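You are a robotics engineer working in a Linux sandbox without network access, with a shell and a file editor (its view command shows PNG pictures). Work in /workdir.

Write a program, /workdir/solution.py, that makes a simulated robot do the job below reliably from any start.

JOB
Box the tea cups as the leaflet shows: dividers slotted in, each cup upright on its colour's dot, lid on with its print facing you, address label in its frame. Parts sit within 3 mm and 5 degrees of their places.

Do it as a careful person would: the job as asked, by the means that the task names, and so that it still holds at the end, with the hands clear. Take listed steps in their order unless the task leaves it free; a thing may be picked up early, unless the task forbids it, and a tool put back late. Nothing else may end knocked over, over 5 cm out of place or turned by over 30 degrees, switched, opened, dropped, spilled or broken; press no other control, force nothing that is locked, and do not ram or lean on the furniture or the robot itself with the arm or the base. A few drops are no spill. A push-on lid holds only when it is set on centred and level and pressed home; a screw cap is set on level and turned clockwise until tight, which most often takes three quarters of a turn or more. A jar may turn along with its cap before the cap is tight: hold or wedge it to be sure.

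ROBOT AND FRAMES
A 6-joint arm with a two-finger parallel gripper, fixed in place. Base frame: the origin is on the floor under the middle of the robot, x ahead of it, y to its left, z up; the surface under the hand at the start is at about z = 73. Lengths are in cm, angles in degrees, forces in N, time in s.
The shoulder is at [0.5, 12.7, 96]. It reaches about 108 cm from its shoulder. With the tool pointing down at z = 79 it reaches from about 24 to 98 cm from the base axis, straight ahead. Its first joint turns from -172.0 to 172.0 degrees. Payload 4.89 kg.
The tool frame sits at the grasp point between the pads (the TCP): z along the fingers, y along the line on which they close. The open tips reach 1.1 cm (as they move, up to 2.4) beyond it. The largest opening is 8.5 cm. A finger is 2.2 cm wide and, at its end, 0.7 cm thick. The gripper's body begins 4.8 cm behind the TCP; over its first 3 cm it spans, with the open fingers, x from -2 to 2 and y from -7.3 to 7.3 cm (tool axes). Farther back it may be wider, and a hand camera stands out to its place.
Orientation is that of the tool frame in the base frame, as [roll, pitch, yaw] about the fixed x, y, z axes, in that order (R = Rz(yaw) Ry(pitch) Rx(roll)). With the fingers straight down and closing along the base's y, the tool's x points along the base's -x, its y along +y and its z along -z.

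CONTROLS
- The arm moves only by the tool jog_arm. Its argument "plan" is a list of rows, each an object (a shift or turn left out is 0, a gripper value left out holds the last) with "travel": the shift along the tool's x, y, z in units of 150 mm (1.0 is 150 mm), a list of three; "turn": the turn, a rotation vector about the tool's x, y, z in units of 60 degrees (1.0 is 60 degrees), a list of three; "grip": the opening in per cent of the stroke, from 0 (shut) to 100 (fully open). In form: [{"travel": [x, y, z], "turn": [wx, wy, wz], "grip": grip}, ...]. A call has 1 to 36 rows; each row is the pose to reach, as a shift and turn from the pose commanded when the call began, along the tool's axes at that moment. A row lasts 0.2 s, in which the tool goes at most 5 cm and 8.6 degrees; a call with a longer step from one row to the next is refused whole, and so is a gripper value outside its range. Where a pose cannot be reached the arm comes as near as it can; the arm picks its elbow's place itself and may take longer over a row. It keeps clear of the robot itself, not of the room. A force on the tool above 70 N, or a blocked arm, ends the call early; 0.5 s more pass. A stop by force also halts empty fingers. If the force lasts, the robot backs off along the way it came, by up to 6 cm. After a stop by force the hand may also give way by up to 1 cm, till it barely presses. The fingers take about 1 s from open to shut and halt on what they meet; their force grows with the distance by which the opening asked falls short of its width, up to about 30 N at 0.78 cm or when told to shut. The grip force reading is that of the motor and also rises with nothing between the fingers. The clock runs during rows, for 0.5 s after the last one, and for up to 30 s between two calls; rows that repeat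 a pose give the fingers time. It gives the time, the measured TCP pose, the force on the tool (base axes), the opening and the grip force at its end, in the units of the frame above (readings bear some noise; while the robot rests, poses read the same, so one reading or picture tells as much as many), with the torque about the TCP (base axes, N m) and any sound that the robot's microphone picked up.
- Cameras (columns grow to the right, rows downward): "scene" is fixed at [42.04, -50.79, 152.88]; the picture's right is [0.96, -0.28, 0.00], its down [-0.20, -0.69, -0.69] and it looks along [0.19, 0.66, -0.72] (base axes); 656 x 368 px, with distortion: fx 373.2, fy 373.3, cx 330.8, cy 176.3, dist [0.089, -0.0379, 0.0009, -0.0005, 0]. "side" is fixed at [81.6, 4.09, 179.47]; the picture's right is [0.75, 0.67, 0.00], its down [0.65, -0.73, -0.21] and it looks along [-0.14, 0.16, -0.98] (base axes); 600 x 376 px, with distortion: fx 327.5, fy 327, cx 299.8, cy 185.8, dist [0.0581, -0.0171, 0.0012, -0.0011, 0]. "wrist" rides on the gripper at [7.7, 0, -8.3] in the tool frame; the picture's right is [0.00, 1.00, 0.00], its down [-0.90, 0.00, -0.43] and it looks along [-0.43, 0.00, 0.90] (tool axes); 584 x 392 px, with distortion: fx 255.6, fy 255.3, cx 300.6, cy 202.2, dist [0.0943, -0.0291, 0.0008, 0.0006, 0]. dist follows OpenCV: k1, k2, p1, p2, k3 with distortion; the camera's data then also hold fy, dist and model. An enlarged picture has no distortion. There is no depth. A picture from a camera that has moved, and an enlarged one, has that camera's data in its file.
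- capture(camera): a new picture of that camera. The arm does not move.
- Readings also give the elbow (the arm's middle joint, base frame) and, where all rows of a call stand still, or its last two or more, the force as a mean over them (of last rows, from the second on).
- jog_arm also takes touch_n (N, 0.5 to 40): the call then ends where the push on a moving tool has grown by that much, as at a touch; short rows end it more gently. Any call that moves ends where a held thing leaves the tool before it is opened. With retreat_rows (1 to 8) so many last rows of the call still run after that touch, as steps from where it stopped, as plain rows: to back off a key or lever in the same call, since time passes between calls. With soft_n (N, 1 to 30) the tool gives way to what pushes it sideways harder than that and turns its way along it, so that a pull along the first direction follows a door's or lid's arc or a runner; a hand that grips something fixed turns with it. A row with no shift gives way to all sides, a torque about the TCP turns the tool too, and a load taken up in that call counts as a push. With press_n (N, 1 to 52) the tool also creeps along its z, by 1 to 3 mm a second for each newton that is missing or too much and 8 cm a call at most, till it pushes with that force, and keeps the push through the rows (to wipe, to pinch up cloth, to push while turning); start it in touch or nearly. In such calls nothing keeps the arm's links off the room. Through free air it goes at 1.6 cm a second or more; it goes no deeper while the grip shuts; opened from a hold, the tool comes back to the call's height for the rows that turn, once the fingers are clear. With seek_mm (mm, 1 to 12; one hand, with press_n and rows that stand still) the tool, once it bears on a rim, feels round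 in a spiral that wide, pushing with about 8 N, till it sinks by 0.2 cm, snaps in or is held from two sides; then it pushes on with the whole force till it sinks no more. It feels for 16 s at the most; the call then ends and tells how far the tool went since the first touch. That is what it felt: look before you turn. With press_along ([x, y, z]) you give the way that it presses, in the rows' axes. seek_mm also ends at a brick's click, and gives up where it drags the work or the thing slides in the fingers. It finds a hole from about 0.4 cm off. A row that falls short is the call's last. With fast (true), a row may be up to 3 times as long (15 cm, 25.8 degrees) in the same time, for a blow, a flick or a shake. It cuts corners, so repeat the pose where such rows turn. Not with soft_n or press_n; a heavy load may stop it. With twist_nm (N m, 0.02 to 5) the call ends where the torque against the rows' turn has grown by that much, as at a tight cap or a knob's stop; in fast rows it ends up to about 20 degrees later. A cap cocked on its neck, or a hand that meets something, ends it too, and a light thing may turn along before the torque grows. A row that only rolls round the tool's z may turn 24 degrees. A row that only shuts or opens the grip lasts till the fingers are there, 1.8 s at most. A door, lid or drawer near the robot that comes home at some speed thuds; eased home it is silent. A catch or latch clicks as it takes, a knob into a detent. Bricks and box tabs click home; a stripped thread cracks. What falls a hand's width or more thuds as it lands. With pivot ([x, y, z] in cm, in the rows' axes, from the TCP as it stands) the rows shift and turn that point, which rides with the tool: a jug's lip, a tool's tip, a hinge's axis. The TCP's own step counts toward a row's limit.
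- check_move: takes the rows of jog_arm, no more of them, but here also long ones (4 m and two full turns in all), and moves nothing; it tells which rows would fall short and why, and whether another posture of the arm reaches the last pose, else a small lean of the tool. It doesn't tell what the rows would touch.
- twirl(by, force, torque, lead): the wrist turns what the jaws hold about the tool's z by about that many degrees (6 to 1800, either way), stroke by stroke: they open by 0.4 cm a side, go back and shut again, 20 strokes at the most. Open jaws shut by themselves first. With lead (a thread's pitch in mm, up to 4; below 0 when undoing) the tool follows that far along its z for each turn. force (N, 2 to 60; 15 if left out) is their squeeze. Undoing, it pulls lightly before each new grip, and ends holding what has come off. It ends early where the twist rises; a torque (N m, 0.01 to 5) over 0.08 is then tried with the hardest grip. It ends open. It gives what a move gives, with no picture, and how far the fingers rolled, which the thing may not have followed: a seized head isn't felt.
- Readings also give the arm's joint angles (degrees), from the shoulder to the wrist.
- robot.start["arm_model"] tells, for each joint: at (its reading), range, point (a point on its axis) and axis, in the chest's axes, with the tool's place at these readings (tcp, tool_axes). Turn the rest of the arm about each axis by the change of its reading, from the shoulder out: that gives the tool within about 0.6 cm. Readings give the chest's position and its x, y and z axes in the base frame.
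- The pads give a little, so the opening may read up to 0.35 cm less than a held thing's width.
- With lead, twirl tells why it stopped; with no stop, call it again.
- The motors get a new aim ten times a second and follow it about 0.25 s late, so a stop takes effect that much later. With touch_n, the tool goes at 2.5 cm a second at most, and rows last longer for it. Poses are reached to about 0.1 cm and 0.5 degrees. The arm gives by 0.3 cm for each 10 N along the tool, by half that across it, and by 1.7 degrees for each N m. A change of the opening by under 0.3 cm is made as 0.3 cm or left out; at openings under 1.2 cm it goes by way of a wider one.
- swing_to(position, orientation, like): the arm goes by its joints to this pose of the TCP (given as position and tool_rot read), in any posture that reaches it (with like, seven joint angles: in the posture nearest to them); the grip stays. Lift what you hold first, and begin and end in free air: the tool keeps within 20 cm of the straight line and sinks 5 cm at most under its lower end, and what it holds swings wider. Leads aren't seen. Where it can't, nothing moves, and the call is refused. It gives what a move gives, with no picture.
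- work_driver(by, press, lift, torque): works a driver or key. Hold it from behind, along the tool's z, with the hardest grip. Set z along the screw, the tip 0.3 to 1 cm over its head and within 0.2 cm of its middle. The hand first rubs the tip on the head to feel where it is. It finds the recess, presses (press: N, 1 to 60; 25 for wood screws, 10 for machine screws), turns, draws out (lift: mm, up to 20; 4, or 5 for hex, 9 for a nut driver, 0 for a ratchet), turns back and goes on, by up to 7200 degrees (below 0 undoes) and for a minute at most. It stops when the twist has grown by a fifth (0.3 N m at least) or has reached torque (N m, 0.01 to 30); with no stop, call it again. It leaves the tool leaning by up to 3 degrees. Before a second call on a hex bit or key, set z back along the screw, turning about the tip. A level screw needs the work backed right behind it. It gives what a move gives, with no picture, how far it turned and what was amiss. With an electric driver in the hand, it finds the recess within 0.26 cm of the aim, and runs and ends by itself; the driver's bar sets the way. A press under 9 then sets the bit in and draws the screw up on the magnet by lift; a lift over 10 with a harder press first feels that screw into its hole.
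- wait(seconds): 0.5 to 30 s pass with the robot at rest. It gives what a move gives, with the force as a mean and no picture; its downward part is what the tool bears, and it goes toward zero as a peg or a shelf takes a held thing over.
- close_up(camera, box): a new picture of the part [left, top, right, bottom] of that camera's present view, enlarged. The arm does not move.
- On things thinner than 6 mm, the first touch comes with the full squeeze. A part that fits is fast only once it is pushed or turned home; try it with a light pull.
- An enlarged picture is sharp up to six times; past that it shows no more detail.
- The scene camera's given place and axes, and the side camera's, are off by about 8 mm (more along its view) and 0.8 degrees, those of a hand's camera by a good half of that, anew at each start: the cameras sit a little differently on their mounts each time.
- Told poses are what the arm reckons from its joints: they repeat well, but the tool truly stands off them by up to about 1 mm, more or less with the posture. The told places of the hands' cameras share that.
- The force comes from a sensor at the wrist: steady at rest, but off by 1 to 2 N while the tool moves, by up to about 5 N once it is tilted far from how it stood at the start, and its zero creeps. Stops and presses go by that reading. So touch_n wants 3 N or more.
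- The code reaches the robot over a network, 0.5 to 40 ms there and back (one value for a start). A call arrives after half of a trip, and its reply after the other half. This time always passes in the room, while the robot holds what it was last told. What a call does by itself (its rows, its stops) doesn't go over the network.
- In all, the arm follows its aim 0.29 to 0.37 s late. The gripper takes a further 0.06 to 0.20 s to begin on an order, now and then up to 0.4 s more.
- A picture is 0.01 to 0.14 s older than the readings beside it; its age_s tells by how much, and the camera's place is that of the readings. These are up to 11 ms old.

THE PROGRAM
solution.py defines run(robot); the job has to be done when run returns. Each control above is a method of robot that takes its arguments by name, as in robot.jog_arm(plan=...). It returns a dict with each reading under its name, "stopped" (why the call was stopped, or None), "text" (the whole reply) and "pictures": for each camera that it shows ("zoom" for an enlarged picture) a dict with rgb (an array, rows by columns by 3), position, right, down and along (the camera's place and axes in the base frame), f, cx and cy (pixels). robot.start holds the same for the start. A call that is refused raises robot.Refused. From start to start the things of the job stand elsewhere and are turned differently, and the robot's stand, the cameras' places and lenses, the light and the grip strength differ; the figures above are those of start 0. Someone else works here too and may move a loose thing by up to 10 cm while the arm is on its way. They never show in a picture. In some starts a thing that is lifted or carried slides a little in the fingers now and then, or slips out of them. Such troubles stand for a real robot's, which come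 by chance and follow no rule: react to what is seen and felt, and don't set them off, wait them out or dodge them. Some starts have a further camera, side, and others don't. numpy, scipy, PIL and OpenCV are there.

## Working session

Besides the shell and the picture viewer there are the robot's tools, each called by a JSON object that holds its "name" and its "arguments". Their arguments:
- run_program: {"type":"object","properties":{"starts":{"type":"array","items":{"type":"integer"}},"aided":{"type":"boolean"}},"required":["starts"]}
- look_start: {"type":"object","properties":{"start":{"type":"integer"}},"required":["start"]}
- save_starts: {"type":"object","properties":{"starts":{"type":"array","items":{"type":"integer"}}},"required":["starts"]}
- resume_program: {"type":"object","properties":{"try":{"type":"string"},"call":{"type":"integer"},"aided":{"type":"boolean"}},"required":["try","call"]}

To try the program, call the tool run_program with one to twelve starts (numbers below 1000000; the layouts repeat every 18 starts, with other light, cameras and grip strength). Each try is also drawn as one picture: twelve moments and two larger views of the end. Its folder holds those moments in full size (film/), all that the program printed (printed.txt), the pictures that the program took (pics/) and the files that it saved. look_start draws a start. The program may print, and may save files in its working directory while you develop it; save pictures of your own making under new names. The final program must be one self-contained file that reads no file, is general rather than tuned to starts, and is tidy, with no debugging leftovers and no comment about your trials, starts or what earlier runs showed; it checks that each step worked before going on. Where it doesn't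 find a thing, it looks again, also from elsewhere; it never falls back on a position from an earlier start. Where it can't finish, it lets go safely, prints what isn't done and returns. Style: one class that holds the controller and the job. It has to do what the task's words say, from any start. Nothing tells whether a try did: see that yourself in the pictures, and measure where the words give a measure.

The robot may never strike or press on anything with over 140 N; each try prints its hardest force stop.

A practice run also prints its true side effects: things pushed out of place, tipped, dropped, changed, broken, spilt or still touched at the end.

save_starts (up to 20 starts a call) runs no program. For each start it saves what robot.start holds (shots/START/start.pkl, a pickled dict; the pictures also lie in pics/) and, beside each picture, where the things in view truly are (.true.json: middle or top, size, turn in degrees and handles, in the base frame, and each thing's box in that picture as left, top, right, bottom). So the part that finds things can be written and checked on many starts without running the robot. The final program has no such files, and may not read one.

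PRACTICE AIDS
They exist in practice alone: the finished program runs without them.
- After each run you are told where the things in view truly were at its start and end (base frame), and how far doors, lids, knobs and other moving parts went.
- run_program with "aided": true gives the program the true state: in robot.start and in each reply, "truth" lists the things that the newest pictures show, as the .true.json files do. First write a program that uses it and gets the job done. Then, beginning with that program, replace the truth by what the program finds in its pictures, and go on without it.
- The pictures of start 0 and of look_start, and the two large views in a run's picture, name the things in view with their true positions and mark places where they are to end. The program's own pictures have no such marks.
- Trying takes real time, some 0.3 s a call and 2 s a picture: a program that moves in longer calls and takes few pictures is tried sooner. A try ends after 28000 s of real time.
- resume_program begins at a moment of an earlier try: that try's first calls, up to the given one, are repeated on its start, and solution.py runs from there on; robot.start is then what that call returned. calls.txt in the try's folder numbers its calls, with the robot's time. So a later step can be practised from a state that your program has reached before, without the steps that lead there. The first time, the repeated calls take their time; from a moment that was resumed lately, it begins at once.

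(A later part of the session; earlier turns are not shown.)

```bash
cd /workdir && cat src/00_head.py src/10_helpers.py
```

```text
"""Pack ten tea cups into their gift box: dividers, cups, lid, address label.

Lengths are in cm, angles in degrees, forces in N; places are in the base frame.
"""
from contextlib import suppress
from functools import partial
from itertools import product, starmap, takewhile
from types import SimpleNamespace

import cv2
import numpy as np
from scipy import ndimage
from scipy.optimize import least_squares
from scipy.signal import fftconvolve
from scipy.spatial.transform import Rotation

X, Y, Z = np.eye(3)

# The hand; a step is the way gone in one row of a move.
STROKE = 8.5
CAMERA_AT = np.array([7.7, 0.0, -8.3])
CAMERA_TILT = 25.4
ROLL_LIMIT = 168.0
FREE_STEP, CARRY_STEP = 3.4, 1.0
LOOSE_PLAY, TIGHT_PLAY = 1.8, 0.75
TRIES = 5

# The box; heights count from the table, and the far row of cells comes first.
TABLE_ABOUT = 73.0
FLOOR, WALL = 1.3, 5.3
PITCH = 4.9
DOT_RADIUS = 1.41
BOX_HALF = np.array([5.57, 12.9])
CELLS = np.array([[row * PITCH / 2, col * PITCH, 0.0] for row in (1, -1) for col in range(-2, 3)])
HUES = {"red": 358, "yellow": 45, "green": 140, "blue": 220}

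# The parts.
LONG, SHORT = 25.0, 10.3
NOTCHES = PITCH * np.array([-1.5, -0.5, 0.5, 1.5])
DIVIDER_HEIGHT, DIVIDER_THICKNESS = 4.0, 0.3
RACK_TOP, RACK_HEIGHT = 4.48, 2.2
CUP_HEIGHT, CUP_WAIST, CUP_RADIUS, CUP_BORE, CUP_FOOT = 6.2, 5.3, 2.1, 1.75, 1.66
LID_HALF, LID_HEIGHT, LID_SEAT = np.array([13.25, 5.93]), 6.9, 1.2
HANDLE_HALF, HANDLE_HEIGHT = np.array([3.1, 0.7]), 2.7
FRAME_AT, FRAME_HALF, FRAME_LINE = 8.42, np.array([4.1, 2.9]), 0.2
LABEL_HALF, LABEL_HEIGHT = np.array([3.7, 2.5]), 3.52
LABEL_THIRD, LABEL_PINCH, LABEL_PLAY, LABEL_CREEP = 2.47, 2.05, 1.0, 0.06
LEAFLET_WIDTH, LEAFLET_LEAN = 42.8, 60.0

# Slopes of the label's far, middle and near third as it is let down, and as the hand then stands up over it.
LETTING_DOWN = np.vstack([np.linspace((62, 62, 62), (0, 21, 62), 12), (0, 15, 62), (0, 10, 62)])
STANDING_UP = np.linspace((0, 10, 62), (0, 4, 102), 12)

# Shifts along the box's x and y, and twists, tried in turn where a part meets a rim.
NUDGES = np.array([(0, 0, 0), (0, 1, 0), (0, -1, 0), (1, 0, 0), (-1, 0, 0), (0, 0, 1), (0, 0, -1),
                   (1, 1, 0), (-1, -1, 0), (-1, 1, 0), (1, -1, 0),
                   (0, 2, 0), (0, -2, 0), (2, 0, 0), (-2, 0, 0)]) * (0.12, 0.11, 0.5)


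# -------------------------------------------------------------------- geometry

def turn(axis, degrees):
    """Rotation matrix about a unit axis."""
    return Rotation.from_rotvec(np.asarray(axis, float) * degrees, degrees=True).as_matrix()


def turn_vector(matrix):
    return Rotation.from_matrix(matrix).as_rotvec(degrees=True)


def heading(vector):
    return np.degrees(np.arctan2(vector[1], vector[0]))


def wrap(angle, period=360.0):
    return (angle + period / 2) % period - period / 2


def angle_between(first, second):
    return np.degrees(np.arctan2(np.linalg.norm(np.cross(first, second)), first @ second))


def rotation_onto(first, second):
    """The least rotation that turns the first direction into the second."""
    axis = np.cross(first, second)
    return turn(axis / max(np.linalg.norm(axis), 1e-12), angle_between(first, second))


def flat(vector):
    """Length in the horizontal plane."""
    return np.linalg.norm(np.asarray(vector)[..., :2], axis=-1)


def within(miss, distance, degrees):
    """Whether a miss, a shift with a turn, is known and no greater than this."""
    return bool(miss) and flat(miss[0]) < distance and abs(miss[1]) < degrees


def at_height(point, z):
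    return np.array([point[0], point[1], z], float)


def outside(along, across, half):
    """The distance beyond a rectangle's outline; below 0 within it."""
    return np.maximum(np.abs(along) - half[0], np.abs(across) - half[1])


def circle(count):
    angles = np.arange(count) * 2 * np.pi / count
    return np.stack([np.cos(angles), np.sin(angles), np.zeros(count)], 1)


def rectangle(half, step=0.25, inset=0.35):
    """Points on the outline of a level rectangle, with their anticlockwise tangents."""
    points, tangents = [], []
    for quarter in range(4):
        out, ahead = turn(Z, 90 * quarter)[:, :2].T
        span = half[1 - quarter % 2] - inset
        for t in np.linspace(-span, span, int(2 * span / step)):
            points.append(out * half[quarter % 2] + ahead * t)
            tangents.append(ahead)
    return np.array(points), np.array(tangents)


def placed(outline, place, axes):
    return place + outline[0] @ axes.T, outline[1] @ axes.T


def level_grid(centre, half, step):
    """Points of a level plane round the centre; rows run along x and columns along y."""
    xs, ys = (np.arange(-int(h / step), int(h / step) + 1) * step for h in np.broadcast_to(half, 2))
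    return np.asarray(centre, float) + xs[:, None, None] * X + ys[None, :, None] * Y


# -------------------------------------------------------------------- the hand

def facing(yaw=0.0, pitch=0.0, lean=0.0):
    """Tool axes, fingers down. At yaw 0 the camera is on the robot's side; pitch below 0 points away from it.

    The lean is the slope of the line on which the jaws close.
    """
    return Rotation.from_euler("ZXY", [yaw, lean, pitch], degrees=True).as_matrix() * [-1.0, 1.0, -1.0]


def pinching(yaw, elevation):
    """Tool axes that point along the yaw and down by the elevation, with one finger over the other."""
    return turn(Z, yaw) @ turn(Y, elevation - 90) @ facing(90)


def tip_reach(opening):
    """How far the fingertips stand beyond the TCP at this opening."""
    return np.sqrt(5.71 ** 2 - (opening / 2 - 0.6) ** 2) - 3.28


def hand_points(opening):
    """Points on the hand's surface, in the tool frame."""
    half, tip = opening / 2, tip_reach(opening)
    profile = np.array([(3.75, 0, -10), (2.0, 0, -7.8), (2.0, 0, -4.8), (2.0, half + 0.4, -1.8), (1.1, half, -1.6),
                        (1.1, half, tip), (1.1, half + 0.7, tip), (1.1, half + 1.3, tip - 0.8), (1.4, half + 1.3, -1.2),
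                        (1.4, half + 3.2, -2.2), (2.0, max(half + 3.7, 6.2), -5.5), (2.0, 7.3, -7.8),
                        (3.75, 3.75, -10)])
    camera = np.array([(3.75, 1.5, -9.3), (6.3, 1.5, -9.3), (8.8, 1.5, -8.2), (9.8, 1.5, -10.6), (7.3, 1.5, -11.7)])
    cable = np.array([(-2.0, 1.5, -8.2), (-5.7, 1.5, -8.2), (-5.7, 1.5, -12.0)])

    def dense(corners):
        return np.concatenate([np.linspace(a, b, 4)[:-1] for a, b in zip(corners, corners[1:])] + [corners[-1:]])

    return np.concatenate([dense(profile) * (x, y, 1) for x in (-1, 0, 1) for y in (-1, 1)]
                          + [dense(part) * (1, y, 1) for part in (camera, cable) for y in (-1, 0, 1)])


# -------------------------------------------------------------------- pictures

def make_view(picture, mount=np.zeros(6), opening=STROKE):
    """A picture with its camera model; mount corrects the told place and axes of the camera."""
    left, _, right = np.linalg.svd(np.array([picture[k] for k in ("right", "down", "along")], float).T)
    view = SimpleNamespace(
        rgb=np.asarray(picture["rgb"], np.float32), opening=opening,
        told_place=np.array(picture["position"], float), told_axes=left @ right,
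        focal=np.array([picture["f"], picture.get("fy", picture["f"])], float),
        middle=np.array([picture["cx"], picture["cy"]], float),
        dist=np.array(picture.get("dist", np.zeros(5)), float))
    remount(view, mount)
    return view


def remount(view, mount):
    view.place = view.told_place + view.told_axes @ mount[:3]
    view.axes = view.told_axes @ Rotation.from_rotvec(mount[3:], degrees=True).as_matrix()


def project(view, points):
    """Pixels of the points; those behind or far beside the camera land outside the picture."""
    local = (np.asarray(points, float) - view.place) @ view.axes
    depth = np.maximum(local[..., 2], 1e-3)
    x, y = local[..., 0] / depth, local[..., 1] / depth
    k1, k2, p1, p2, k3 = view.dist
    r = np.minimum(x * x + y * y, 2.5)
    gain = 1 + r * (k1 + r * (k2 + r * k3))
    bent = np.stack([x * gain + np.clip(2 * p1 * x * y + p2 * (r + 2 * x * x), -0.1, 0.1),
                     y * gain + np.clip(2 * p2 * x * y + p1 * (r + 2 * y * y), -0.1, 0.1)], -1)
    return np.clip(bent * view.focal + view.middle, -1e4, 1e4)


def in_picture(view, points):
    pixels = project(view, points)
    return np.all((pixels >= 2) & (pixels <= np.array(view.rgb.shape[1::-1]) - 3), axis=-1)


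def shows(view, points):
    """Whether the points lie in the picture and clear of the fingers: above, between or beside them."""
    local = (np.asarray(points, float) - view.place) @ view.axes
    depth = np.maximum(local[..., 2], 1e-3)
    aside, down = np.abs(local[..., 0]) / depth, local[..., 1] / depth
    above, between = down < 0.08 + 0.006 * view.opening, aside < view.opening / 24
    beside = (aside > 0.16 + view.opening / 10) & (down < 0.27)
    return in_picture(view, points) & (above | between | beside)


def sample(view, points):
    """Colours at a two-dimensional array of points."""
    pixels = project(view, points).astype(np.float32)
    colours = cv2.remap(view.rgb, pixels[..., 0], pixels[..., 1], cv2.INTER_CUBIC, borderMode=cv2.BORDER_REPLICATE)
    return np.clip(colours, 0, 255)


# -------------------------------------------------------------------- colours

def light(rgb):
    return np.log(rgb + 12)


def saturation(rgb):
    return (rgb.max(-1) - rgb.min(-1)) / (rgb.max(-1) + 12)


def hue(rgb):
    return np.degrees(np.arctan2(np.sqrt(3) * (rgb[..., 1] - rgb[..., 2]),
                                 2 * rgb[..., 0] - rgb[..., 1] - rgb[..., 2])) % 360


def colour_name(rgb):
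    """The name of the prevailing colour among the samples."""
    rgb = np.median(rgb.reshape(-1, 3), axis=0)
    if (rgb.max() - rgb.min()) / (rgb.max() + 3) < 0.36:
        return "white"
    return min(HUES, key=lambda name: abs(wrap(hue(rgb) - HUES[name])))


def tinted(rgb, middle, spread, least):
    """From 0 to 1, how surely a colour has about that hue and at least that saturation."""
    return (np.clip((saturation(rgb) - least) / 0.1, 0, 1)
            * np.clip((spread - np.abs(wrap(hue(rgb) - middle))) / 8, 0, 1))


def card_brown(rgb):
    return tinted(rgb, 32, 24, 0.15)


def maroon(rgb):
    return tinted(rgb, 350, 24, 0.2)


# -------------------------------------------------------------------- fitting outlines

def slope(values, step, order=1, blur=0.7):
    """A derivative along each row of samples, per pixel; the samples lie step pixels apart."""
    return ndimage.gaussian_filter1d(values, blur / step, 1, order=order, mode="nearest") / step ** order


def peak_offsets(score, offsets):
    """For each row of scores, the offset of its peak (between the samples) and the peak's height."""
    rows = np.arange(len(score))
    best = np.clip(np.argmax(score, 1), 1, score.shape[1] - 2)
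    before, peak, after = score[rows, best - 1], score[rows, best], score[rows, best + 1]
    shift = np.clip(0.5 * (after - before) / np.maximum(2 * peak - before - after, 1e-9), -1, 1)
    return offsets[best] + shift * (offsets[1] - offsets[0]), peak


def any_edge(rgb, step, _scale=None):
    return np.linalg.norm(slope(light(rgb), step), axis=-1)


def rising_edge(rgb, step, _scale):
    return slope(np.sqrt(rgb.max(-1)), step) / 4


def paper_edge(rgb, step, _scale):
    white = rgb.min(-1)
    return -2 * slope(white, step) / (white.max(1, keepdims=True) + 12)


def gold_line(rgb, step, scale):
    """How clearly the frame's line runs through each sample, at scale pixels to the centimetre."""
    blur = max(0.8, 0.4 * FRAME_LINE * scale)
    return -slope(np.sqrt(np.maximum(rgb[..., 1] - 0.6 * rgb[..., 2], 0) + 4) / 3, step, 2, blur) * blur ** 2


def fit_outline(views, model, state, reaches, response=any_edge, weights=None):
    """Fit a model's edges to the pictures. The model gives points and tangents for a state and a view.

    Returns the state and the share of the model's visible points that found an edge where the fit puts it.
    """
    start = state = np.array(state, float)
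    weights = np.full(len(state), 0.05) if weights is None else np.asarray(weights)
    for reach in reaches:
        marks, count = [], 0
        for view in views:
            points, tangents = model(state, view)
            index = np.flatnonzero(shows(view, points))
            if len(index) < 3:
                continue
            pixels = project(view, points[index])
            normals = (project(view, points[index] + 0.01 * tangents[index]) - pixels)[:, ::-1] * [-1, 1]
            normals /= np.linalg.norm(normals, axis=1, keepdims=True) + 1e-12
            scale = view.focal[0] / np.median((points[index] - view.place) @ view.axes[:, 2])
            span = max(reach * scale, 1.2)
            offsets = np.linspace(-1, 1, 81) * (span + 3 + 0.15 * scale)
            rays = (pixels[:, None] + normals[:, None] * offsets[None, :, None]).astype(np.float32)
            rgb = cv2.remap(view.rgb, rays[..., 0], rays[..., 1], cv2.INTER_CUBIC, borderMode=cv2.BORDER_REPLICATE)
            inside = np.abs(offsets) <= span
            shift, strength = peak_offsets(
                response(np.clip(rgb, 0, 255), offsets[1] - offsets[0], scale)[:, inside], offsets[inside])
            found = (strength > 0.04) & (np.abs(shift) < 0.95 * span)
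            marks.append((view, index[found], (pixels + normals * shift[:, None])[found], normals[found], scale))
            count += len(index)
        if count == 0 or sum(len(mark[1]) for mark in marks) < 2 * len(state):
            return state, 0.0

        def misfit(state):
            return np.concatenate([np.sum((project(view, model(state, view)[0][index]) - pixels) * normals, 1) / scale
                                   for view, index, pixels, normals, scale in marks] + [weights * (state - start)])

        fit = least_squares(misfit, state, loss="cauchy", f_scale=reach / 5)
        state = fit.x
    limits = np.concatenate([np.full(len(mark[1]), max(0.05, 0.6 / mark[4])) for mark in marks])
    return state, np.sum(np.abs(fit.fun[:len(limits)]) < limits) / count


def fit_level(views, outline, thing, reaches, response):
    """The place and yaw near the thing's at which a level outline fits the pictures; its size may give a little."""
    height = thing.place[2]
    state, share = fit_outline(views, lambda p, _: placed(outline, at_height(p, height), turn(Z, p[2]) * p[3]),
                               [*thing.place[:2], thing.yaw, 1], reaches, response, [0.05, 0.05, 0.005, 5])
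    return SimpleNamespace(place=at_height(state, height), yaw=state[2], share=share * (abs(state[3] - 1) < 0.04))


# -------------------------------------------------------------------- matching templates

def edge_field(rgb):
    """The direction of the edges in a picture as doubled angles, of length near 1 where an edge is clear."""
    logs = ndimage.gaussian_filter(light(rgb), (0.8, 0.8, 0))
    slopes = np.gradient(logs, axis=0) + 1j * np.gradient(logs, axis=1)
    return np.sum(slopes ** 2, -1) / (np.sum(np.abs(slopes) ** 2, -1) + 0.04 ** 2)
< truncated lines 355-437 >
... (p[2] - DOT_RADIUS)),
                            [centre[0], centre[1], DOT_RADIUS], loss="cauchy", f_scale=0.04)
        centre = at_height(fit.x, centre[2])
    return centre if np.mean(np.abs(fit.fun) < 0.06) > 0.8 and abs(fit.x[2] - DOT_RADIUS) < 0.15 else None


def find_leaflet(views, centre, half):
    """The middle of the leaflet's lower edge, which lies at the centre's height, and the way it leans back."""
    grid = level_grid(centre, half, 0.25)

    def brighter(rgb):
        return np.clip(ndimage.gaussian_filter(light(rgb.min(-1)), 1, order=(1, 0)) / 0.06, -1, 1)

    def foot(along, across):
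        strip, past = np.exp(-(along / 0.3) ** 2), np.abs(across) - LEAFLET_WIDTH / 2
        return mean_over(strip * (past < 0)) - 0.3 * mean_over(strip * (past > 0.3) * (past < 3))

    score, yaw = match(grid, LEAFLET_WIDTH / 2 + 3, np.arange(-20, 20.1, 1), (blend(views, grid, brighter), foot))
    index = np.unravel_index(np.argmax(score), score.shape)
    up, side, _ = (turn(Z, yaw[index]) @ turn(Y, -LEAFLET_LEAN)).T
    ys = np.arange(-50, 50, 0.2)
    sheet = grid[index] + np.arange(1, 12)[:, None, None] * up + ys[:, None] * side
    rises = [slope(light(sample(view, sheet).min(-1)), 1, blur=2) * shows(view, sheet) for view in views]
    rise = np.clip(np.array(rises) / 0.06, -1, 1).mean((0, 1))
    width = round(LEAFLET_WIDTH / 0.2)
    middle = ys[np.argmax(rise[:-width] - rise[width:])] + LEAFLET_WIDTH / 2
    return SimpleNamespace(place=grid[index] + side * middle, yaw=yaw[index], score=score[index])


# -------------------------------------------------------------------- finding dividers

def thin_lines(rgb):
    """From 0 to 1, how clearly a thin bright line of the dividers' colour runs through each sample."""
    logs = light(rgb[..., :2]).mean(-1)
    xx, xy, yy = (ndimage.gaussian_filter(logs, 1.3, order=order) for order in ((2, 0), (1, 1), (0, 2)))
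    brown = np.maximum(card_brown(rgb), card_brown(ndimage.gaussian_filter(rgb, (2, 2, 0))))
    on_lid = ndimage.maximum_filter(ndimage.grey_opening(maroon(rgb), 3), 9)
    return np.clip((np.hypot(xx - yy, 2 * xy) - xx - yy) / 0.08, 0, 1) * brown * (1 - on_lid)


def find_dividers(views, centre, half, length):
    """Standing dividers of this length whose top edges lie at the centre's height, the clearest first."""
    grid = level_grid(centre, half, 0.12)

    def weights(along, across):
        strip, past = np.exp(-(across / 0.16) ** 2), np.abs(along) - length / 2
        return mean_over(strip * (past < 0)) - 0.5 * mean_over(strip * (past > 0.2) * (past < 1.5))

    score, yaw = match(grid, length / 2 + 1.5, range(0, 180, 2), (blend(views, grid, thin_lines), weights))
    return [SimpleNamespace(place=grid[index], yaw=yaw[index], length=length, score=score[index])
            for index in peaks(score, 0.3, int(6 / 0.12))]


def measure_divider(view, divider):
    """The divider's place and yaw from a picture taken nearly in its plane, or None where it is not there."""
    along, across, _ = turn(Z, divider.yaw).T
    half = divider.length / 2
    ts, ss = np.arange(-half + 0.2, half - 0.1, 0.1), np.arange(-50, 51) * 0.025
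    pixel = np.linalg.norm(divider.place - view.place) / view.focal[0]
    rgb = sample(view, divider.place + ts[:, None, None] * along + ss[None, :, None] * across)
    edges = np.minimum(any_edge(rgb, 0.025 / pixel), 0.3)
    tops = np.sqrt(np.roll(edges, 6, 1) * np.roll(edges, -6, 1)) * card_brown(rgb) * light(rgb[..., 0])
    ends = np.arange(-36, 37) / 2
    first, last = (grid[..., None] for grid in np.meshgrid(ends, ends, indexing="ij"))
    columns = 50 + first + (last - first) * (ts + half) / (2 * half)
    score = ndimage.map_coordinates(tops, [np.arange(len(ts)) + 0 * columns, columns], order=1).mean(-1)
    first, last = ends[list(np.unravel_index(np.argmax(score), score.shape))] * 0.025
    yaw = divider.yaw + np.degrees((last - first) / (2 * half))
    place, along = divider.place + across * (first + last) / 2, turn(Z, yaw) @ X

    # Its place along that line comes from the long one's notches, or from the short one's end away from the camera.
    offsets = np.arange(-60, 61) * 0.025
    if divider.length == LONG:
        rgb = sample(view, place + along * np.add.outer(NOTCHES, offsets)[..., None])
        marks = slope(light(rgb[..., 0]), 0.025, 2, 0.15) / 200
    else:
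        lanes = across * np.array([-0.06, 0, 0.06])[:, None, None]
        rgb = sample(view, place + along * (half + offsets)[:, None] + lanes)
        tint = rgb[..., 0] - rgb[..., 2]
        marks = -slope(tint, 0.025 / pixel, blur=1.0) / max(tint.max(), 5) / 3
    (shift,), (strength,) = peak_offsets(marks.sum(0)[None, 10:-10], offsets[10:-10])
    if score.max() < 0.4 or strength < 0.04:
        return None
    return SimpleNamespace(place=place + along * shift, yaw=yaw, length=divider.length)


# -------------------------------------------------------------------- finding cups

def upright(cup):
    return cup.axis[2] > 0.95


def cup_middle(cup):
    return cup.place - cup.axis * CUP_HEIGHT / 2


def bore_outline(centre):
    rays = circle(48)
    return centre + rays * CUP_BORE, np.cross(Z, rays)


def cup_outline(rim, axis, view):
    """Points and tangents on the silhouette of a cup."""
    side = np.cross(axis, view.place - rim)
    side /= np.linalg.norm(side)
    arc = np.linspace(0.3, np.pi - 0.3, 14)
    profiles = [(np.linspace(0.2, CUP_WAIST - 0.1, 12), np.full(12, CUP_RADIUS)),
                np.linspace((CUP_WAIST, CUP_RADIUS), (CUP_HEIGHT, CUP_FOOT), 6)[1:-1].T]
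    curves = [rim - np.outer(depths, axis) + np.outer(widths, side) * sign
              for depths, widths in profiles for sign in (1, -1)]
    for end, radius, out in ((rim, CUP_RADIUS, axis), (rim - axis * CUP_HEIGHT, CUP_FOOT, -axis)):
        bulge = np.cross(axis, side) * np.sign((view.place - end) @ out)
        curves.append(end + radius * (np.outer(np.cos(arc), side) + np.outer(np.sin(arc), bulge)))
    return np.concatenate(curves), np.concatenate([np.gradient(curve, axis=0) for curve in curves])


def find_cups(views, centre, half):
    """Upright cups whose rims lie at the centre's height, the clearest first."""
    grid = level_grid(centre, half, 0.1)
    offsets = radii(CUP_RADIUS + 0.3, 0.1)
    ring = sum(np.exp(-((np.abs(offsets) - radius) / 0.1) ** 2) for radius in (CUP_BORE, CUP_RADIUS))
    kernel = mean_over(ring) * np.exp(-2j * np.angle(offsets))
    score = blend(views, grid, lambda rgb: fftconvolve(edge_field(rgb), kernel, "same").real, 1.8)
    cups = []
    for index in peaks(score, 0.57, 35):
        watching = [view for view in views if shows(view, bore_outline(grid[index])[0]).mean() > 0.8]
        place, share = fit_outline(watching, lambda p, _: bore_outline(at_height(p, centre[2])), grid[index][:2],
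                                   (0.25, 0.12), rising_edge)
        place = at_height(place, centre[2])
        if share > 0.3:
            inside = place + circle(24)[None] * np.array([1.3, 1.6, 1.9])[:, None, None]
            colour = colour_name(np.array([sample(view, inside) for view in watching]))
            cups.append(SimpleNamespace(place=place, axis=Z, colour=colour, share=share))
    return cups


def find_fallen_cups(views, centre, half):
    """Places at the centre's height, and yaws, where something like a cup lies on its side; the clearest first."""
    grid = level_grid(centre, half, 0.15)

    def outline(along, across):
        sides = np.exp(-((np.abs(across) - CUP_RADIUS) / 0.25) ** 2) * (np.abs(along) < 2.5)
        ends = np.exp(-((np.abs(along) - CUP_HEIGHT / 2) / 0.5) ** 2) * (np.abs(across) < 1.3)
        return 0.7 * mean_over(ends) - mean_over(sides)

    score, yaw = match(grid, 5, range(0, 180, 6), (blend(views, grid, edge_field, 0.6), outline))
    return [(grid[index], yaw[index]) for index in peaks(score, 0.8, 20)]


def fit_fallen_cup(views, middle, yaw):
    """The cup that lies about there, with its mouth whichever way along the yaw fits better; None if none does."""
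    def pose(state):
        axis = turn(Z, state[3]) @ turn(Y, state[4]) @ X
        return state[:3] + axis * CUP_HEIGHT / 2, axis

    views = sorted((view for view in views if shows(view, middle + circle(8) * 3).all()),
                   key=lambda view: np.linalg.norm(view.place - middle))[:5]
    state, share = max((fit_outline(views, lambda state, view: cup_outline(*pose(state), view), [*middle, way, 0],
                                    (0.8, 0.4, 0.2), any_edge, [0.05, 0.05, 0.3, 0.003, 0.02])
                        for way in (yaw, yaw + 180)), key=lambda fit: fit[1])
    if share < 0.5:
        return None
    rim, axis = pose(state)
    top = state[:3] + np.linspace(-2, 2, 9)[:, None, None] * axis + circle(6) * 0.8 + Z * 1.6
    return SimpleNamespace(place=rim, axis=axis, colour=colour_name(np.array([sample(view, top) for view in views])))


# -------------------------------------------------------------------- gripping cups

def cup_grips(cup, play):
    """Ways to grip a cup, each with a cost: across it near the mouth, and a lying one also from end to end.

    The TCP's place and the pinch, midway between the pads, count from the rim; the squaring turns the cup to the pads.
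    """
    def grip(axes, pinch, width, play, bite, cost, squaring=np.eye(3)):
        cost += 4 * abs(axes[2, 1]) + abs(abs(heading(-axes[:, 0])) - 45) / 400
        return SimpleNamespace(axes=axes, pinch=pinch, tcp=pinch - axes[:, 2] * (tip_reach(width) - bite), width=width,
                               opening=width + play, cost=cost, squaring=squaring)

    if upright(cup):
        yaws, leans, fits = np.arange(-175, 180, 5), (0, 12, -12, 24, -24), [(play, 1.0, 0)]
    else:
        yaws, leans = heading(cup.axis) + np.array([0, 180]), range(-32, 33, 4)
        fits = [(play, 1.0, 0), (TIGHT_PLAY, 0.5, 2.5)]
        for yaw, pitch, aside, bite in product(yaws + 90, range(-60, 61, 10), (-0.7, 0, 0.7), (1.1, 0.4)):
            axes = facing(yaw, pitch)
            pinch = axes[:, 0] * aside - cup.axis * CUP_HEIGHT / 2
            yield grip(axes, pinch, CUP_HEIGHT, 1.0, bite, 5 - bite + abs(aside) + abs(pitch) / 45)
    for yaw, pitch, lean in product(yaws, range(-65, 66, 5), leans):
        axes = facing(yaw, pitch, lean)
        slant = angle_between(-axes[:, 2], cup.axis)
        pinch = -cup.axis * (0.9 + 1.1 * np.sin(np.radians(slant)))
        squaring = rotation_onto(cup.axis, cup.axis - axes[:, 1] * (axes[:, 1] @ cup.axis))
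        for gap, bite, cost in fits:
            yield grip(axes, pinch, 2 * CUP_RADIUS, gap, bite, cost + (slant > 2) + slant / 45, squaring)


# -------------------------------------------------------------------- finding the lid and the label

def find_lid(views, centre, half):
    """The lid whose top lies at the centre's height; its yaw points from the handle to the frame."""
    grid = level_grid(centre, half, 0.25)

    def top(along, across):
        beyond = outside(along, across, LID_HALF)
        return mean_over(beyond < 0) - 0.5 * mean_over((beyond > 0.2) * (beyond < 1.5))

    def frame(along, across):
        beyond = np.abs(outside(along - FRAME_AT, across, FRAME_HALF))
        return mean_over(beyond < 0.25) - mean_over((beyond > 0.5) * (beyond < 1.0))

    def card(rgb):
        return ndimage.grey_closing(maroon(rgb), 5)

    def gilding(rgb):
        logs = light(rgb[..., 1])
        return np.clip((logs - ndimage.grey_opening(logs, 5)) / 0.4, 0, 1) * ndimage.maximum_filter(maroon(rgb), 5)

    score, yaw = match(grid, 17, range(0, 360, 3),
                       (blend(views, grid, card), top), (blend(views, grid, gilding), frame))
    index = np.unravel_index(np.argmax(score), score.shape)
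    return SimpleNamespace(place=grid[index], yaw=yaw[index], score=score[index])


def fit_lid(views, lid, reaches):
    """The lid's pose, fitted to the line of its frame from a guess; None where the pictures don't bear it out."""
    points, tangents = rectangle(FRAME_HALF)
    outline = points + X * FRAME_AT, tangents

    def pose(state):
        return lid.place + lid.axes @ state[:3], lid.axes @ turn(state[3:], 1)

    state, share = fit_outline(views, lambda state, _: placed(outline, *pose(state)), np.zeros(6), reaches, gold_line,
                               [0.05, 0.05, 0.05, 0.02, 0.01, 0.01])
    place, axes = pose(state)
    return SimpleNamespace(place=place, axes=axes, yaw=heading(axes[:, 0])) if share > 0.6 else None


def find_labels(views, centre, half):
    """Places where a label may lie at the centre's height, the clearest first; the yaw is the way its text reads."""
    grid = level_grid(centre, half, 0.15)

    def paper(rgb):
        logs = light(rgb.min(-1))
        sheet = ndimage.grey_closing(logs, 7)
        return np.clip((logs - ndimage.minimum_filter(sheet, 9)) / 0.12, 0, 1) * (saturation(rgb) < 0.2)

    def ink(rgb):
        logs = light(rgb.max(-1))
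        return np.clip((ndimage.grey_closing(logs, 7) - logs) / 0.2, 0, 1)

    def margin(along, across):
        beyond = outside(along, across, LABEL_HALF)
        return mean_over((beyond < -0.08) * (beyond > -0.4)) - mean_over((beyond > 0.1) * (beyond < 0.45))

    def barcode(along, across):
        bars = outside(along, across + 1.4, (2.5, 0.45)) < 0
        return mean_over(bars) - mean_over(np.abs(outside(along, across, LABEL_HALF)) < 0.3)

    score, yaw = match(grid, 5.2, range(0, 360, 4),
                       (blend(views, grid, paper), margin), (blend(views, grid, ink), barcode))
    return [SimpleNamespace(place=grid[index], yaw=yaw[index], score=score[index]) for index in peaks(score, 0.3, 60)]


def fit_label(view, near, thirds, reach=0.45):
    """The level label within reach of a guess, fitted by the outline of these thirds; None where it is not seen."""
    points, tangents = rectangle(LABEL_HALF, 0.15, 0.25)
    part = np.isin(np.round(points[:, 0] / LABEL_THIRD), thirds)
    label = fit_level([view], (points[part], tangents[part]), near, np.geomspace(reach, 0.12, 4), paper_edge)
    margin = label.place + (points[part] * 0.9) @ turn(Z, label.yaw).T
    return label if label.share > 0.7 and colour_name(sample(view, margin[None])) == "white" else None


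def label_path(goal, slopes):
    """Tool poses that give the label's thirds these slopes while its far edge rests where it is to end.

    The goal has the label's place and yaw, and the depth to which its near third is pinched.
    """
    along = turn(Z, goal.yaw) @ X
    lengths = LABEL_THIRD + np.array([0, 0, tip_reach(0) - goal.pinch])
    runs, rises = np.cos(np.radians(slopes)) @ lengths, np.sin(np.radians(slopes)) @ lengths
    return [(goal.place + along * (LABEL_HALF[0] - back) + Z * rise, pinching(goal.yaw, row[2]))
            for back, rise, row in zip(runs, rises, slopes)]


# -------------------------------------------------------------------- the controller and the job
```

```bash
cd /workdir && cat src/20_ctrl.py
```

```text
class Trouble(Exception):
    """A step did not work."""


class CupBoxer:
    """The arm's controller and the packing job."""

    def __init__(self, robot):
        self.robot = robot
        self.reading = robot.start
        self.aim, self.aim_axes = self.pose()
        self.mount = np.zeros(6)
        self.balance = np.ones(3)
        self.table = TABLE_ABOUT
        self.box = self.box_axes = self.box_yaw = self.dot_colours = None
        self.lid = self.leaflet = self.ground = self.load = None
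        self.cups, self.dividers, self.racks, self.labels = [], [], [], []
        self.measure_arm(robot.start)

    # ---------------------------------------------------------------- the arm

    def measure_arm(self, start):
        """Link lengths from the arm's model."""
        model = start["arm_model"]
        points, axes = np.array(model["point"]), np.array(model["axis"])
        side = axes[1]

        def in_plane(vector):
            return np.linalg.norm(vector - side * (vector @ side))

        wrist = points[5] + axes[5] * ((points[6] - points[5]) @ axes[5])
        self.arm = SimpleNamespace(
            shoulder=np.array(start["chest position"]) + points[0],
            length=in_plane(points[3] - points[1]) + in_plane(points[4] - points[3]),
            offset=(wrist - points[0]) @ side,
            link=np.linalg.norm(wrist - points[5]),
            tool=np.linalg.norm(np.array(model["tcp"]) - wrist))

    def posture(self, place, axes):
        """How the arm stands for a pose: the reach left over, the last joint's angle and the wrist's joints."""
        arm = self.arm
        wrist = place - axes[:, 2] * arm.tool
        out = wrist - arm.shoulder
        side = turn(Z, heading(out) - np.degrees(np.arcsin(min(1.0, arm.offset / flat(out))))) @ Y
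        link = np.cross(axes[:, 2], side)
        link /= np.linalg.norm(link)
        bend = wrist - link * arm.link
        forearm = bend - side * arm.offset
        roll = np.degrees(np.arctan2(axes[:, 1] @ link, -axes[:, 0] @ link))
        return SimpleNamespace(spare=arm.length - np.linalg.norm(forearm - arm.shoulder), roll=roll,
                               joints=np.array([wrist, bend, (bend + forearm) / 2, forearm]))

    def reaches(self, place, axes, spare=0.3):
        posture = self.posture(place, axes)
        return posture.spare > spare and abs(posture.roll) < ROLL_LIMIT

    def within_reach(self, place, axes, spare=1.0):
        """The place, drawn toward the robot as far as the arm needs."""
        place = np.array(place, float)
        inward = at_height(self.arm.shoulder - place, 0)
        inward /= np.linalg.norm(inward)
        for _ in range(200):
            if self.posture(place, axes).spare > spare:
                break
            place += inward * 0.25
        return place

    def pose(self):
        return (np.array(self.reading["position"], float),
                Rotation.from_euler("xyz", self.reading["tool_rot"], degrees=True).as_matrix())

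    def row(self, place, axes):
        """A pose as a row of a move."""
        return {"travel": (self.aim_axes.T @ (place - self.aim) / 15).tolist(),
                "turn": (turn_vector(self.aim_axes.T @ axes) / 60).tolist()}

    def meets_itself(self, place, axes):
        return "robot's body" in self.robot.check_move(plan=[self.row(place, axes)])["text"]

    def follow(self, poses, opening=None, free=True, **options):
        """Run through the poses, one to a row. Returns why the arm stopped early, or None."""
        while poses:
            rows = list(takewhile(lambda row: np.linalg.norm(row["turn"]) < 140 / 60, starmap(self.row, poses[:36])))
            if opening is not None:
                rows[0]["grip"] = float(np.clip(100 * opening / STROKE, 0, 100))
            self.reading = self.robot.jog_arm(plan=rows, **options)
            self.aim, self.aim_axes = poses[len(rows) - 1]
            poses = poses[len(rows):]
            place, axes = self.pose()
            twist = turn_vector(axes @ self.aim_axes.T)
            miss = max(np.linalg.norm(place - self.aim) / 0.25, np.linalg.norm(twist) / 0.7)
            stop = self.reading["stopped"] or (free and miss > 3 and "the arm fell short")
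            if stop or free:
                # The rows count from the robot's own aim, so the aim kept here is eased toward the readings.
                trust = 1.0 if stop or miss > 1 else 0.2
                self.aim = self.aim + trust * (place - self.aim)
                self.aim_axes = turn(twist, trust) @ self.aim_axes
            self.check_load()
            if stop:
                return stop
        return None

    def holds(self, width):
        return width - min(0.45, width / 2) < self.reading["opening"] < width + 0.3 and self.reading["finger_force"] > 5

    def check_load(self):
        """Raise a trouble if the thing that should be in the jaws is gone."""
        if self.load and not self.holds(self.load.width):
            load, self.load = self.load, None
            self.set_jaws(0)
            if not self.holds(load.width):
                raise Trouble(f"{load.name} slipped out of the fingers")
            self.load = load

    def line(self, start, start_axes, place, axes, step):
        """Poses along a straight line; the tool rolls the way round that its last joint allows."""
        swing = turn_vector(rotation_onto(start_axes[:, 2], axes[:, 2]))
        roll = turn_vector((turn(swing, 1) @ start_axes).T @ axes)[2]
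        joint_roll = self.posture(place, axes).roll - self.posture(start, start_axes).roll
        roll = joint_roll + wrap(roll - joint_roll)
        count = int(np.ceil(max(np.linalg.norm(place - start) / step,
                                np.hypot(roll, np.linalg.norm(swing)) / min(8.0, 3 * step + 2), 1)))
        return [(start + (place - start) * t, turn(swing, t) @ start_axes @ turn(Z, roll * t))
                for t in np.arange(1, count + 1) / count]

    def move(self, place, axes=None, opening=None, step=CARRY_STEP):
        """Go straight through free air."""
        poses = self.line(self.aim, self.aim_axes, place, self.aim_axes if axes is None else axes, step)
        self.go(poses, opening)

    def go(self, poses, opening=None):
        stop = self.follow(poses + poses[-1:], opening)
        if stop:
            raise Trouble(f"a move ended early: {stop}")

    def home_in(self, place, axes):
        """Go to a pose nearby and take out what the arm is left off by."""
        for _ in range(3):
            self.move(place, axes, step=0.5)
            at, turned = self.pose()
            if np.linalg.norm(at - place) < 0.05 and np.linalg.norm(turn_vector(turned.T @ axes)) < 0.16:
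                break
            self.aim, self.aim_axes = at, turned

    def travel(self, place, axes, height, opening=None):
        """Rise to this height over the table, cross over in front of the leaflet and come down to the pose."""
        start = at_height(self.aim, max(self.table + height, self.aim[2]))
        end = at_height(place, max(self.table + height, place[2]))
        corners = [(start, self.aim_axes), (end, axes), (place, axes)]
        if self.leaflet and (flat(end - start) > 6 or np.linalg.norm(turn_vector(axes.T @ self.aim_axes)) > 10):
            corners[1:1] = [(self.before_leaflet(*corner), corner[1]) for corner in corners[:2]]
        poses = [(self.aim, self.aim_axes)]
        for corner in corners:
            if np.linalg.norm(corner[0] - poses[-1][0]) > 0.01 or not np.allclose(corner[1], poses[-1][1]):
                poses += self.line(*poses[-1], *corner, CARRY_STEP if self.load else FREE_STEP)
        self.go([(self.within_reach(p, a, 0.1), a) for p, a in poses[1:] or poses], opening)

    def before_leaflet(self, place, axes):
        """The place, drawn toward the robot till the hand can turn there without meeting the leaflet's plane."""
        points = np.array([place - Z * 7, place, place - axes[:, 2] * 8.5, *self.posture(place, axes).joints])
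        gaps = self.over_leaflet(points) - [2.5, 6, 11, 8, 8, 8, 8]
        return place + X * min(0.0, gaps.min()) / np.sin(np.radians(LEAFLET_LEAN))

    def over_leaflet(self, points):
        return (points - self.leaflet.place) @ turn(Z, self.leaflet.yaw) @ turn(Y, -LEAFLET_LEAN) @ Z

    def lower(self, place, force=4, step=0.4):
        """Go to the place until the tool touches. Returns how far above it the tool ends."""
        self.follow(self.line(self.aim, self.aim_axes, place, self.aim_axes, step), touch_n=force, free=False)
        return self.pose()[0][2] - place[2]

    def set_jaws(self, opening):
        self.follow([(self.aim, self.aim_axes)] * 3, opening, free=False)

    def grip(self, place, width, name, askew=0.0):
        """Come down to the place and close the jaws on a thing of this width.

        A thing that may sit askew, and so much wider, is raised a little so that the pads can square it up.
        """
        if self.lower(place, force=5, step=0.5) > 0.3:
            raise Trouble(f"the fingers met something above {name}")
        opening = self.reading["opening"]
        self.set_jaws(0)
        if askew and width - 0.45 < self.reading["opening"] < width + askew:
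            self.aim = self.pose()[0]
            self.move(self.aim + Z, step=0.2)
        if not self.holds(width):
            self.lower(place)
            self.set_jaws(opening)
            raise Trouble(f"the jaws missed {name}")
        self.load = SimpleNamespace(name=name, width=width, place=place, axes=self.aim_axes)

    def release(self, play=1.3):
        """Open the jaws by the play and rise clear of what they held."""
        self.load = None
        self.set_jaws(self.reading["opening"] + play)
        self.move(self.within_reach(self.aim + Z * 4.5, self.aim_axes, 0.1), step=1.5)

    def slide_in(self, place, axes, enough, step=0.3, after_miss=None):
        """Lower the held part from just over its place till it is within enough of it, nudging it past rims."""
        for x, y, twist in NUDGES:
            goal = place + self.box_axes @ [x, y, 0]
            self.home_in(at_height(goal, self.aim[2]), turn(Z, twist) @ axes)
            left = self.lower(goal - Z * 0.15, step=step) - 0.15
            if left < enough:
                return
            self.move(self.aim + Z * 0.8, step=0.4)
            if after_miss:
                after_miss(left)
        raise Trouble(f"{self.load.name} does not go into its place")

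    def feel_in(self, place):
        """Lower the held part to its place; where it meets a rim, let the arm feel round for the way in."""
        for _ in range(4):
            if self.lower(place - Z * 0.3, step=0.3) < 1.3:
                return
            self.follow([(self.aim, self.aim_axes)] * 3, free=False, press_n=10, seek_mm=4)
            self.aim, self.aim_axes = self.pose()
        raise Trouble(f"{self.load.name} does not go into its place")

    def push_down(self, top, force):
        """Push with the shut fingertips on a surface that belongs at top. Returns how far above that it ends."""
        place = top + Z * tip_reach(0)
        self.travel(place + Z * 3.2, facing(self.box_yaw + 45), place[2] + 3.2 - self.table, 0)
        return self.lower(place - Z * 0.8, force, 0.3) - 0.8

    def stand_clear(self):
        """Put a held thing back where it was taken, let go and rise."""
        with suppress(Trouble):
            if self.load:
                self.travel(self.load.place + Z * 4, self.load.axes, self.aim[2] - self.table + 7)
                self.slide_in(self.load.place, self.load.axes, 1.0)
        with suppress(Trouble):
            if self.load:
                self.release()
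            self.move(self.within_reach(at_height(self.aim, max(self.aim[2], self.table + 16)), self.aim_axes, 0.1))

    # ---------------------------------------------------------------- the cameras

    def look(self):
        picture = self.robot.capture(camera="wrist")["pictures"]["wrist"]
        view = make_view(picture, self.mount, self.reading["opening"])
        view.rgb /= self.balance
        return view

    def viewpoint(self, target, distance, yaw=0.0, pitch=0.0, above=0.0):
        """The pose from which the wrist camera has the target at this distance, so many degrees above its middle."""
        axes = facing(yaw, pitch)
        sight = axes @ turn(Y, above - CAMERA_TILT) @ Z
        return target - sight * distance - axes @ CAMERA_AT, axes

    def look_at(self, target, distance, yaw=0.0, pitch=0.0, above=0.0):
        """Look from that viewpoint, or from the nearest one that is in reach and clear, with the jaws open."""
        for pitch in np.arange(pitch, -46, -5):
            place, axes = self.viewpoint(target, distance, yaw, pitch, above)
            if flat(self.within_reach(place, axes) - place) < 0.1 * distance:
                break
        place = self.within_reach(place, axes)
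        while self.leaflet and self.room(place, axes, STROKE) < 1.5:
            place = self.within_reach(place + Z - X / 2, axes)
        self.travel(place, axes, 18, STROKE)
        return self.look()

    # ---------------------------------------------------------------- the box

    def in_box(self, point):
        return self.box + np.asarray(point, float) @ self.box_axes.T

    def box_guesses(self):
        """Places where a picture shows something like the dots, the clearest first; then from further viewpoints."""
        views = [make_view(picture) for picture in self.robot.start["pictures"].values()]
        for y in (None, 10, -25, 40, -50):
            if y is not None:
                self.travel(np.array([60, y, self.table + 45]), facing(), 35, STROKE)
                views = [self.look()]
            guesses = [find_dot_grid(view, [72, 0], (40, 70)) for view in views]
            for score, centre, yaw in sorted(guesses, key=lambda guess: -guess[0]):
                if score > 5.5:
                    yield centre, yaw

    def find_box(self):
        for centre, yaw in self.box_guesses():
            place, axes = self.viewpoint(centre, 38, 0, 12)
            self.travel(self.within_reach(place, axes), axes, 30, STROKE)
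            score, centre, yaw = find_dot_grid(self.look(), centre, 25)
            if score > 6 and self.calibrate(centre, yaw):
                return
        raise Trouble("the box was not found")

    def calibrate(self, centre, yaw):
        """Fit the box's pose and the wrist camera's mounting to the dots, seen from several sides."""
        views = [self.look_at(centre, distance, side, pitch, 4) for side, pitch, distance in (
            (45, 15, 28), (90, 22, 33), (90, -8, 31), (0, 12, 25), (-45, 15, 28), (-90, 22, 33), (-90, -8, 31))]
        views += [self.look_at(centre + Y * y, 30, 0, 16, 4) for y in (-15, 15)]
        guesses = [find_dot_grid(view, centre, 16) for view in views]
        dots = [middle + CELLS @ turn(Z, turned).T for _, middle, turned in guesses]
        state = np.concatenate([np.zeros(6), centre, [0, 0, yaw]])

        def layout(state):
            for view in views:
                remount(view, state[:6])
            return state[6:9] + CELLS @ turn(state[9:], 1).T

        for reach in (0.6, 0.3):
            seen = [(view, cell, find_dot(view, dot, reach)) for view, guess in zip(views, dots)
                    for cell, dot in enumerate(guess)]
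            seen = [(view, cell, project(view, dot)) for view, cell, dot in seen if dot is not None]
            if len(seen) < 25:
                return False

            def misfit(state):
                model = layout(state)
                return np.concatenate([project(view, model[cell]) - pixel for view, cell, pixel in seen]
                                      + [0.2 * state[:6], 0.3 * state[9:11]])

            fit = least_squares(misfit, state, loss="cauchy" if reach < 0.5 else "soft_l1", f_scale=0.4)
            state = fit.x
            dots = [layout(state)] * len(views)
        if len({cell for _, cell, _ in seen}) < len(CELLS) or np.median(np.abs(fit.fun)) > 0.5:
            return False
        self.mount, self.box, self.box_yaw, self.box_axes = state[:6], state[6:9], state[11], turn(Z, state[11])
        self.table = self.box[2] - FLOOR
        pixels = np.concatenate([view.rgb[::4, ::4].reshape(-1, 3) for view in views]) + 1
        self.balance = self.balance * np.median(pixels / pixels.mean(1, keepdims=True), axis=0)
        self.dot_colours = [self.dot_colour([view for view, c, _ in seen if c == cell], dots[0][cell])
                            for cell in range(len(CELLS))]
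        return True

    @staticmethod
    def dot_colour(views, dot):
        """The dot's colour, taken against the floor round it."""
        points = dot + circle(16)[None] * np.array([0.5, 0.9, 1.8])[:, None, None]
        colours = [sample(view, points) for view in views]
        return colour_name(np.array([200 * rgb[:2] / np.median(rgb[2] + 1, axis=0) for rgb in colours]))
```

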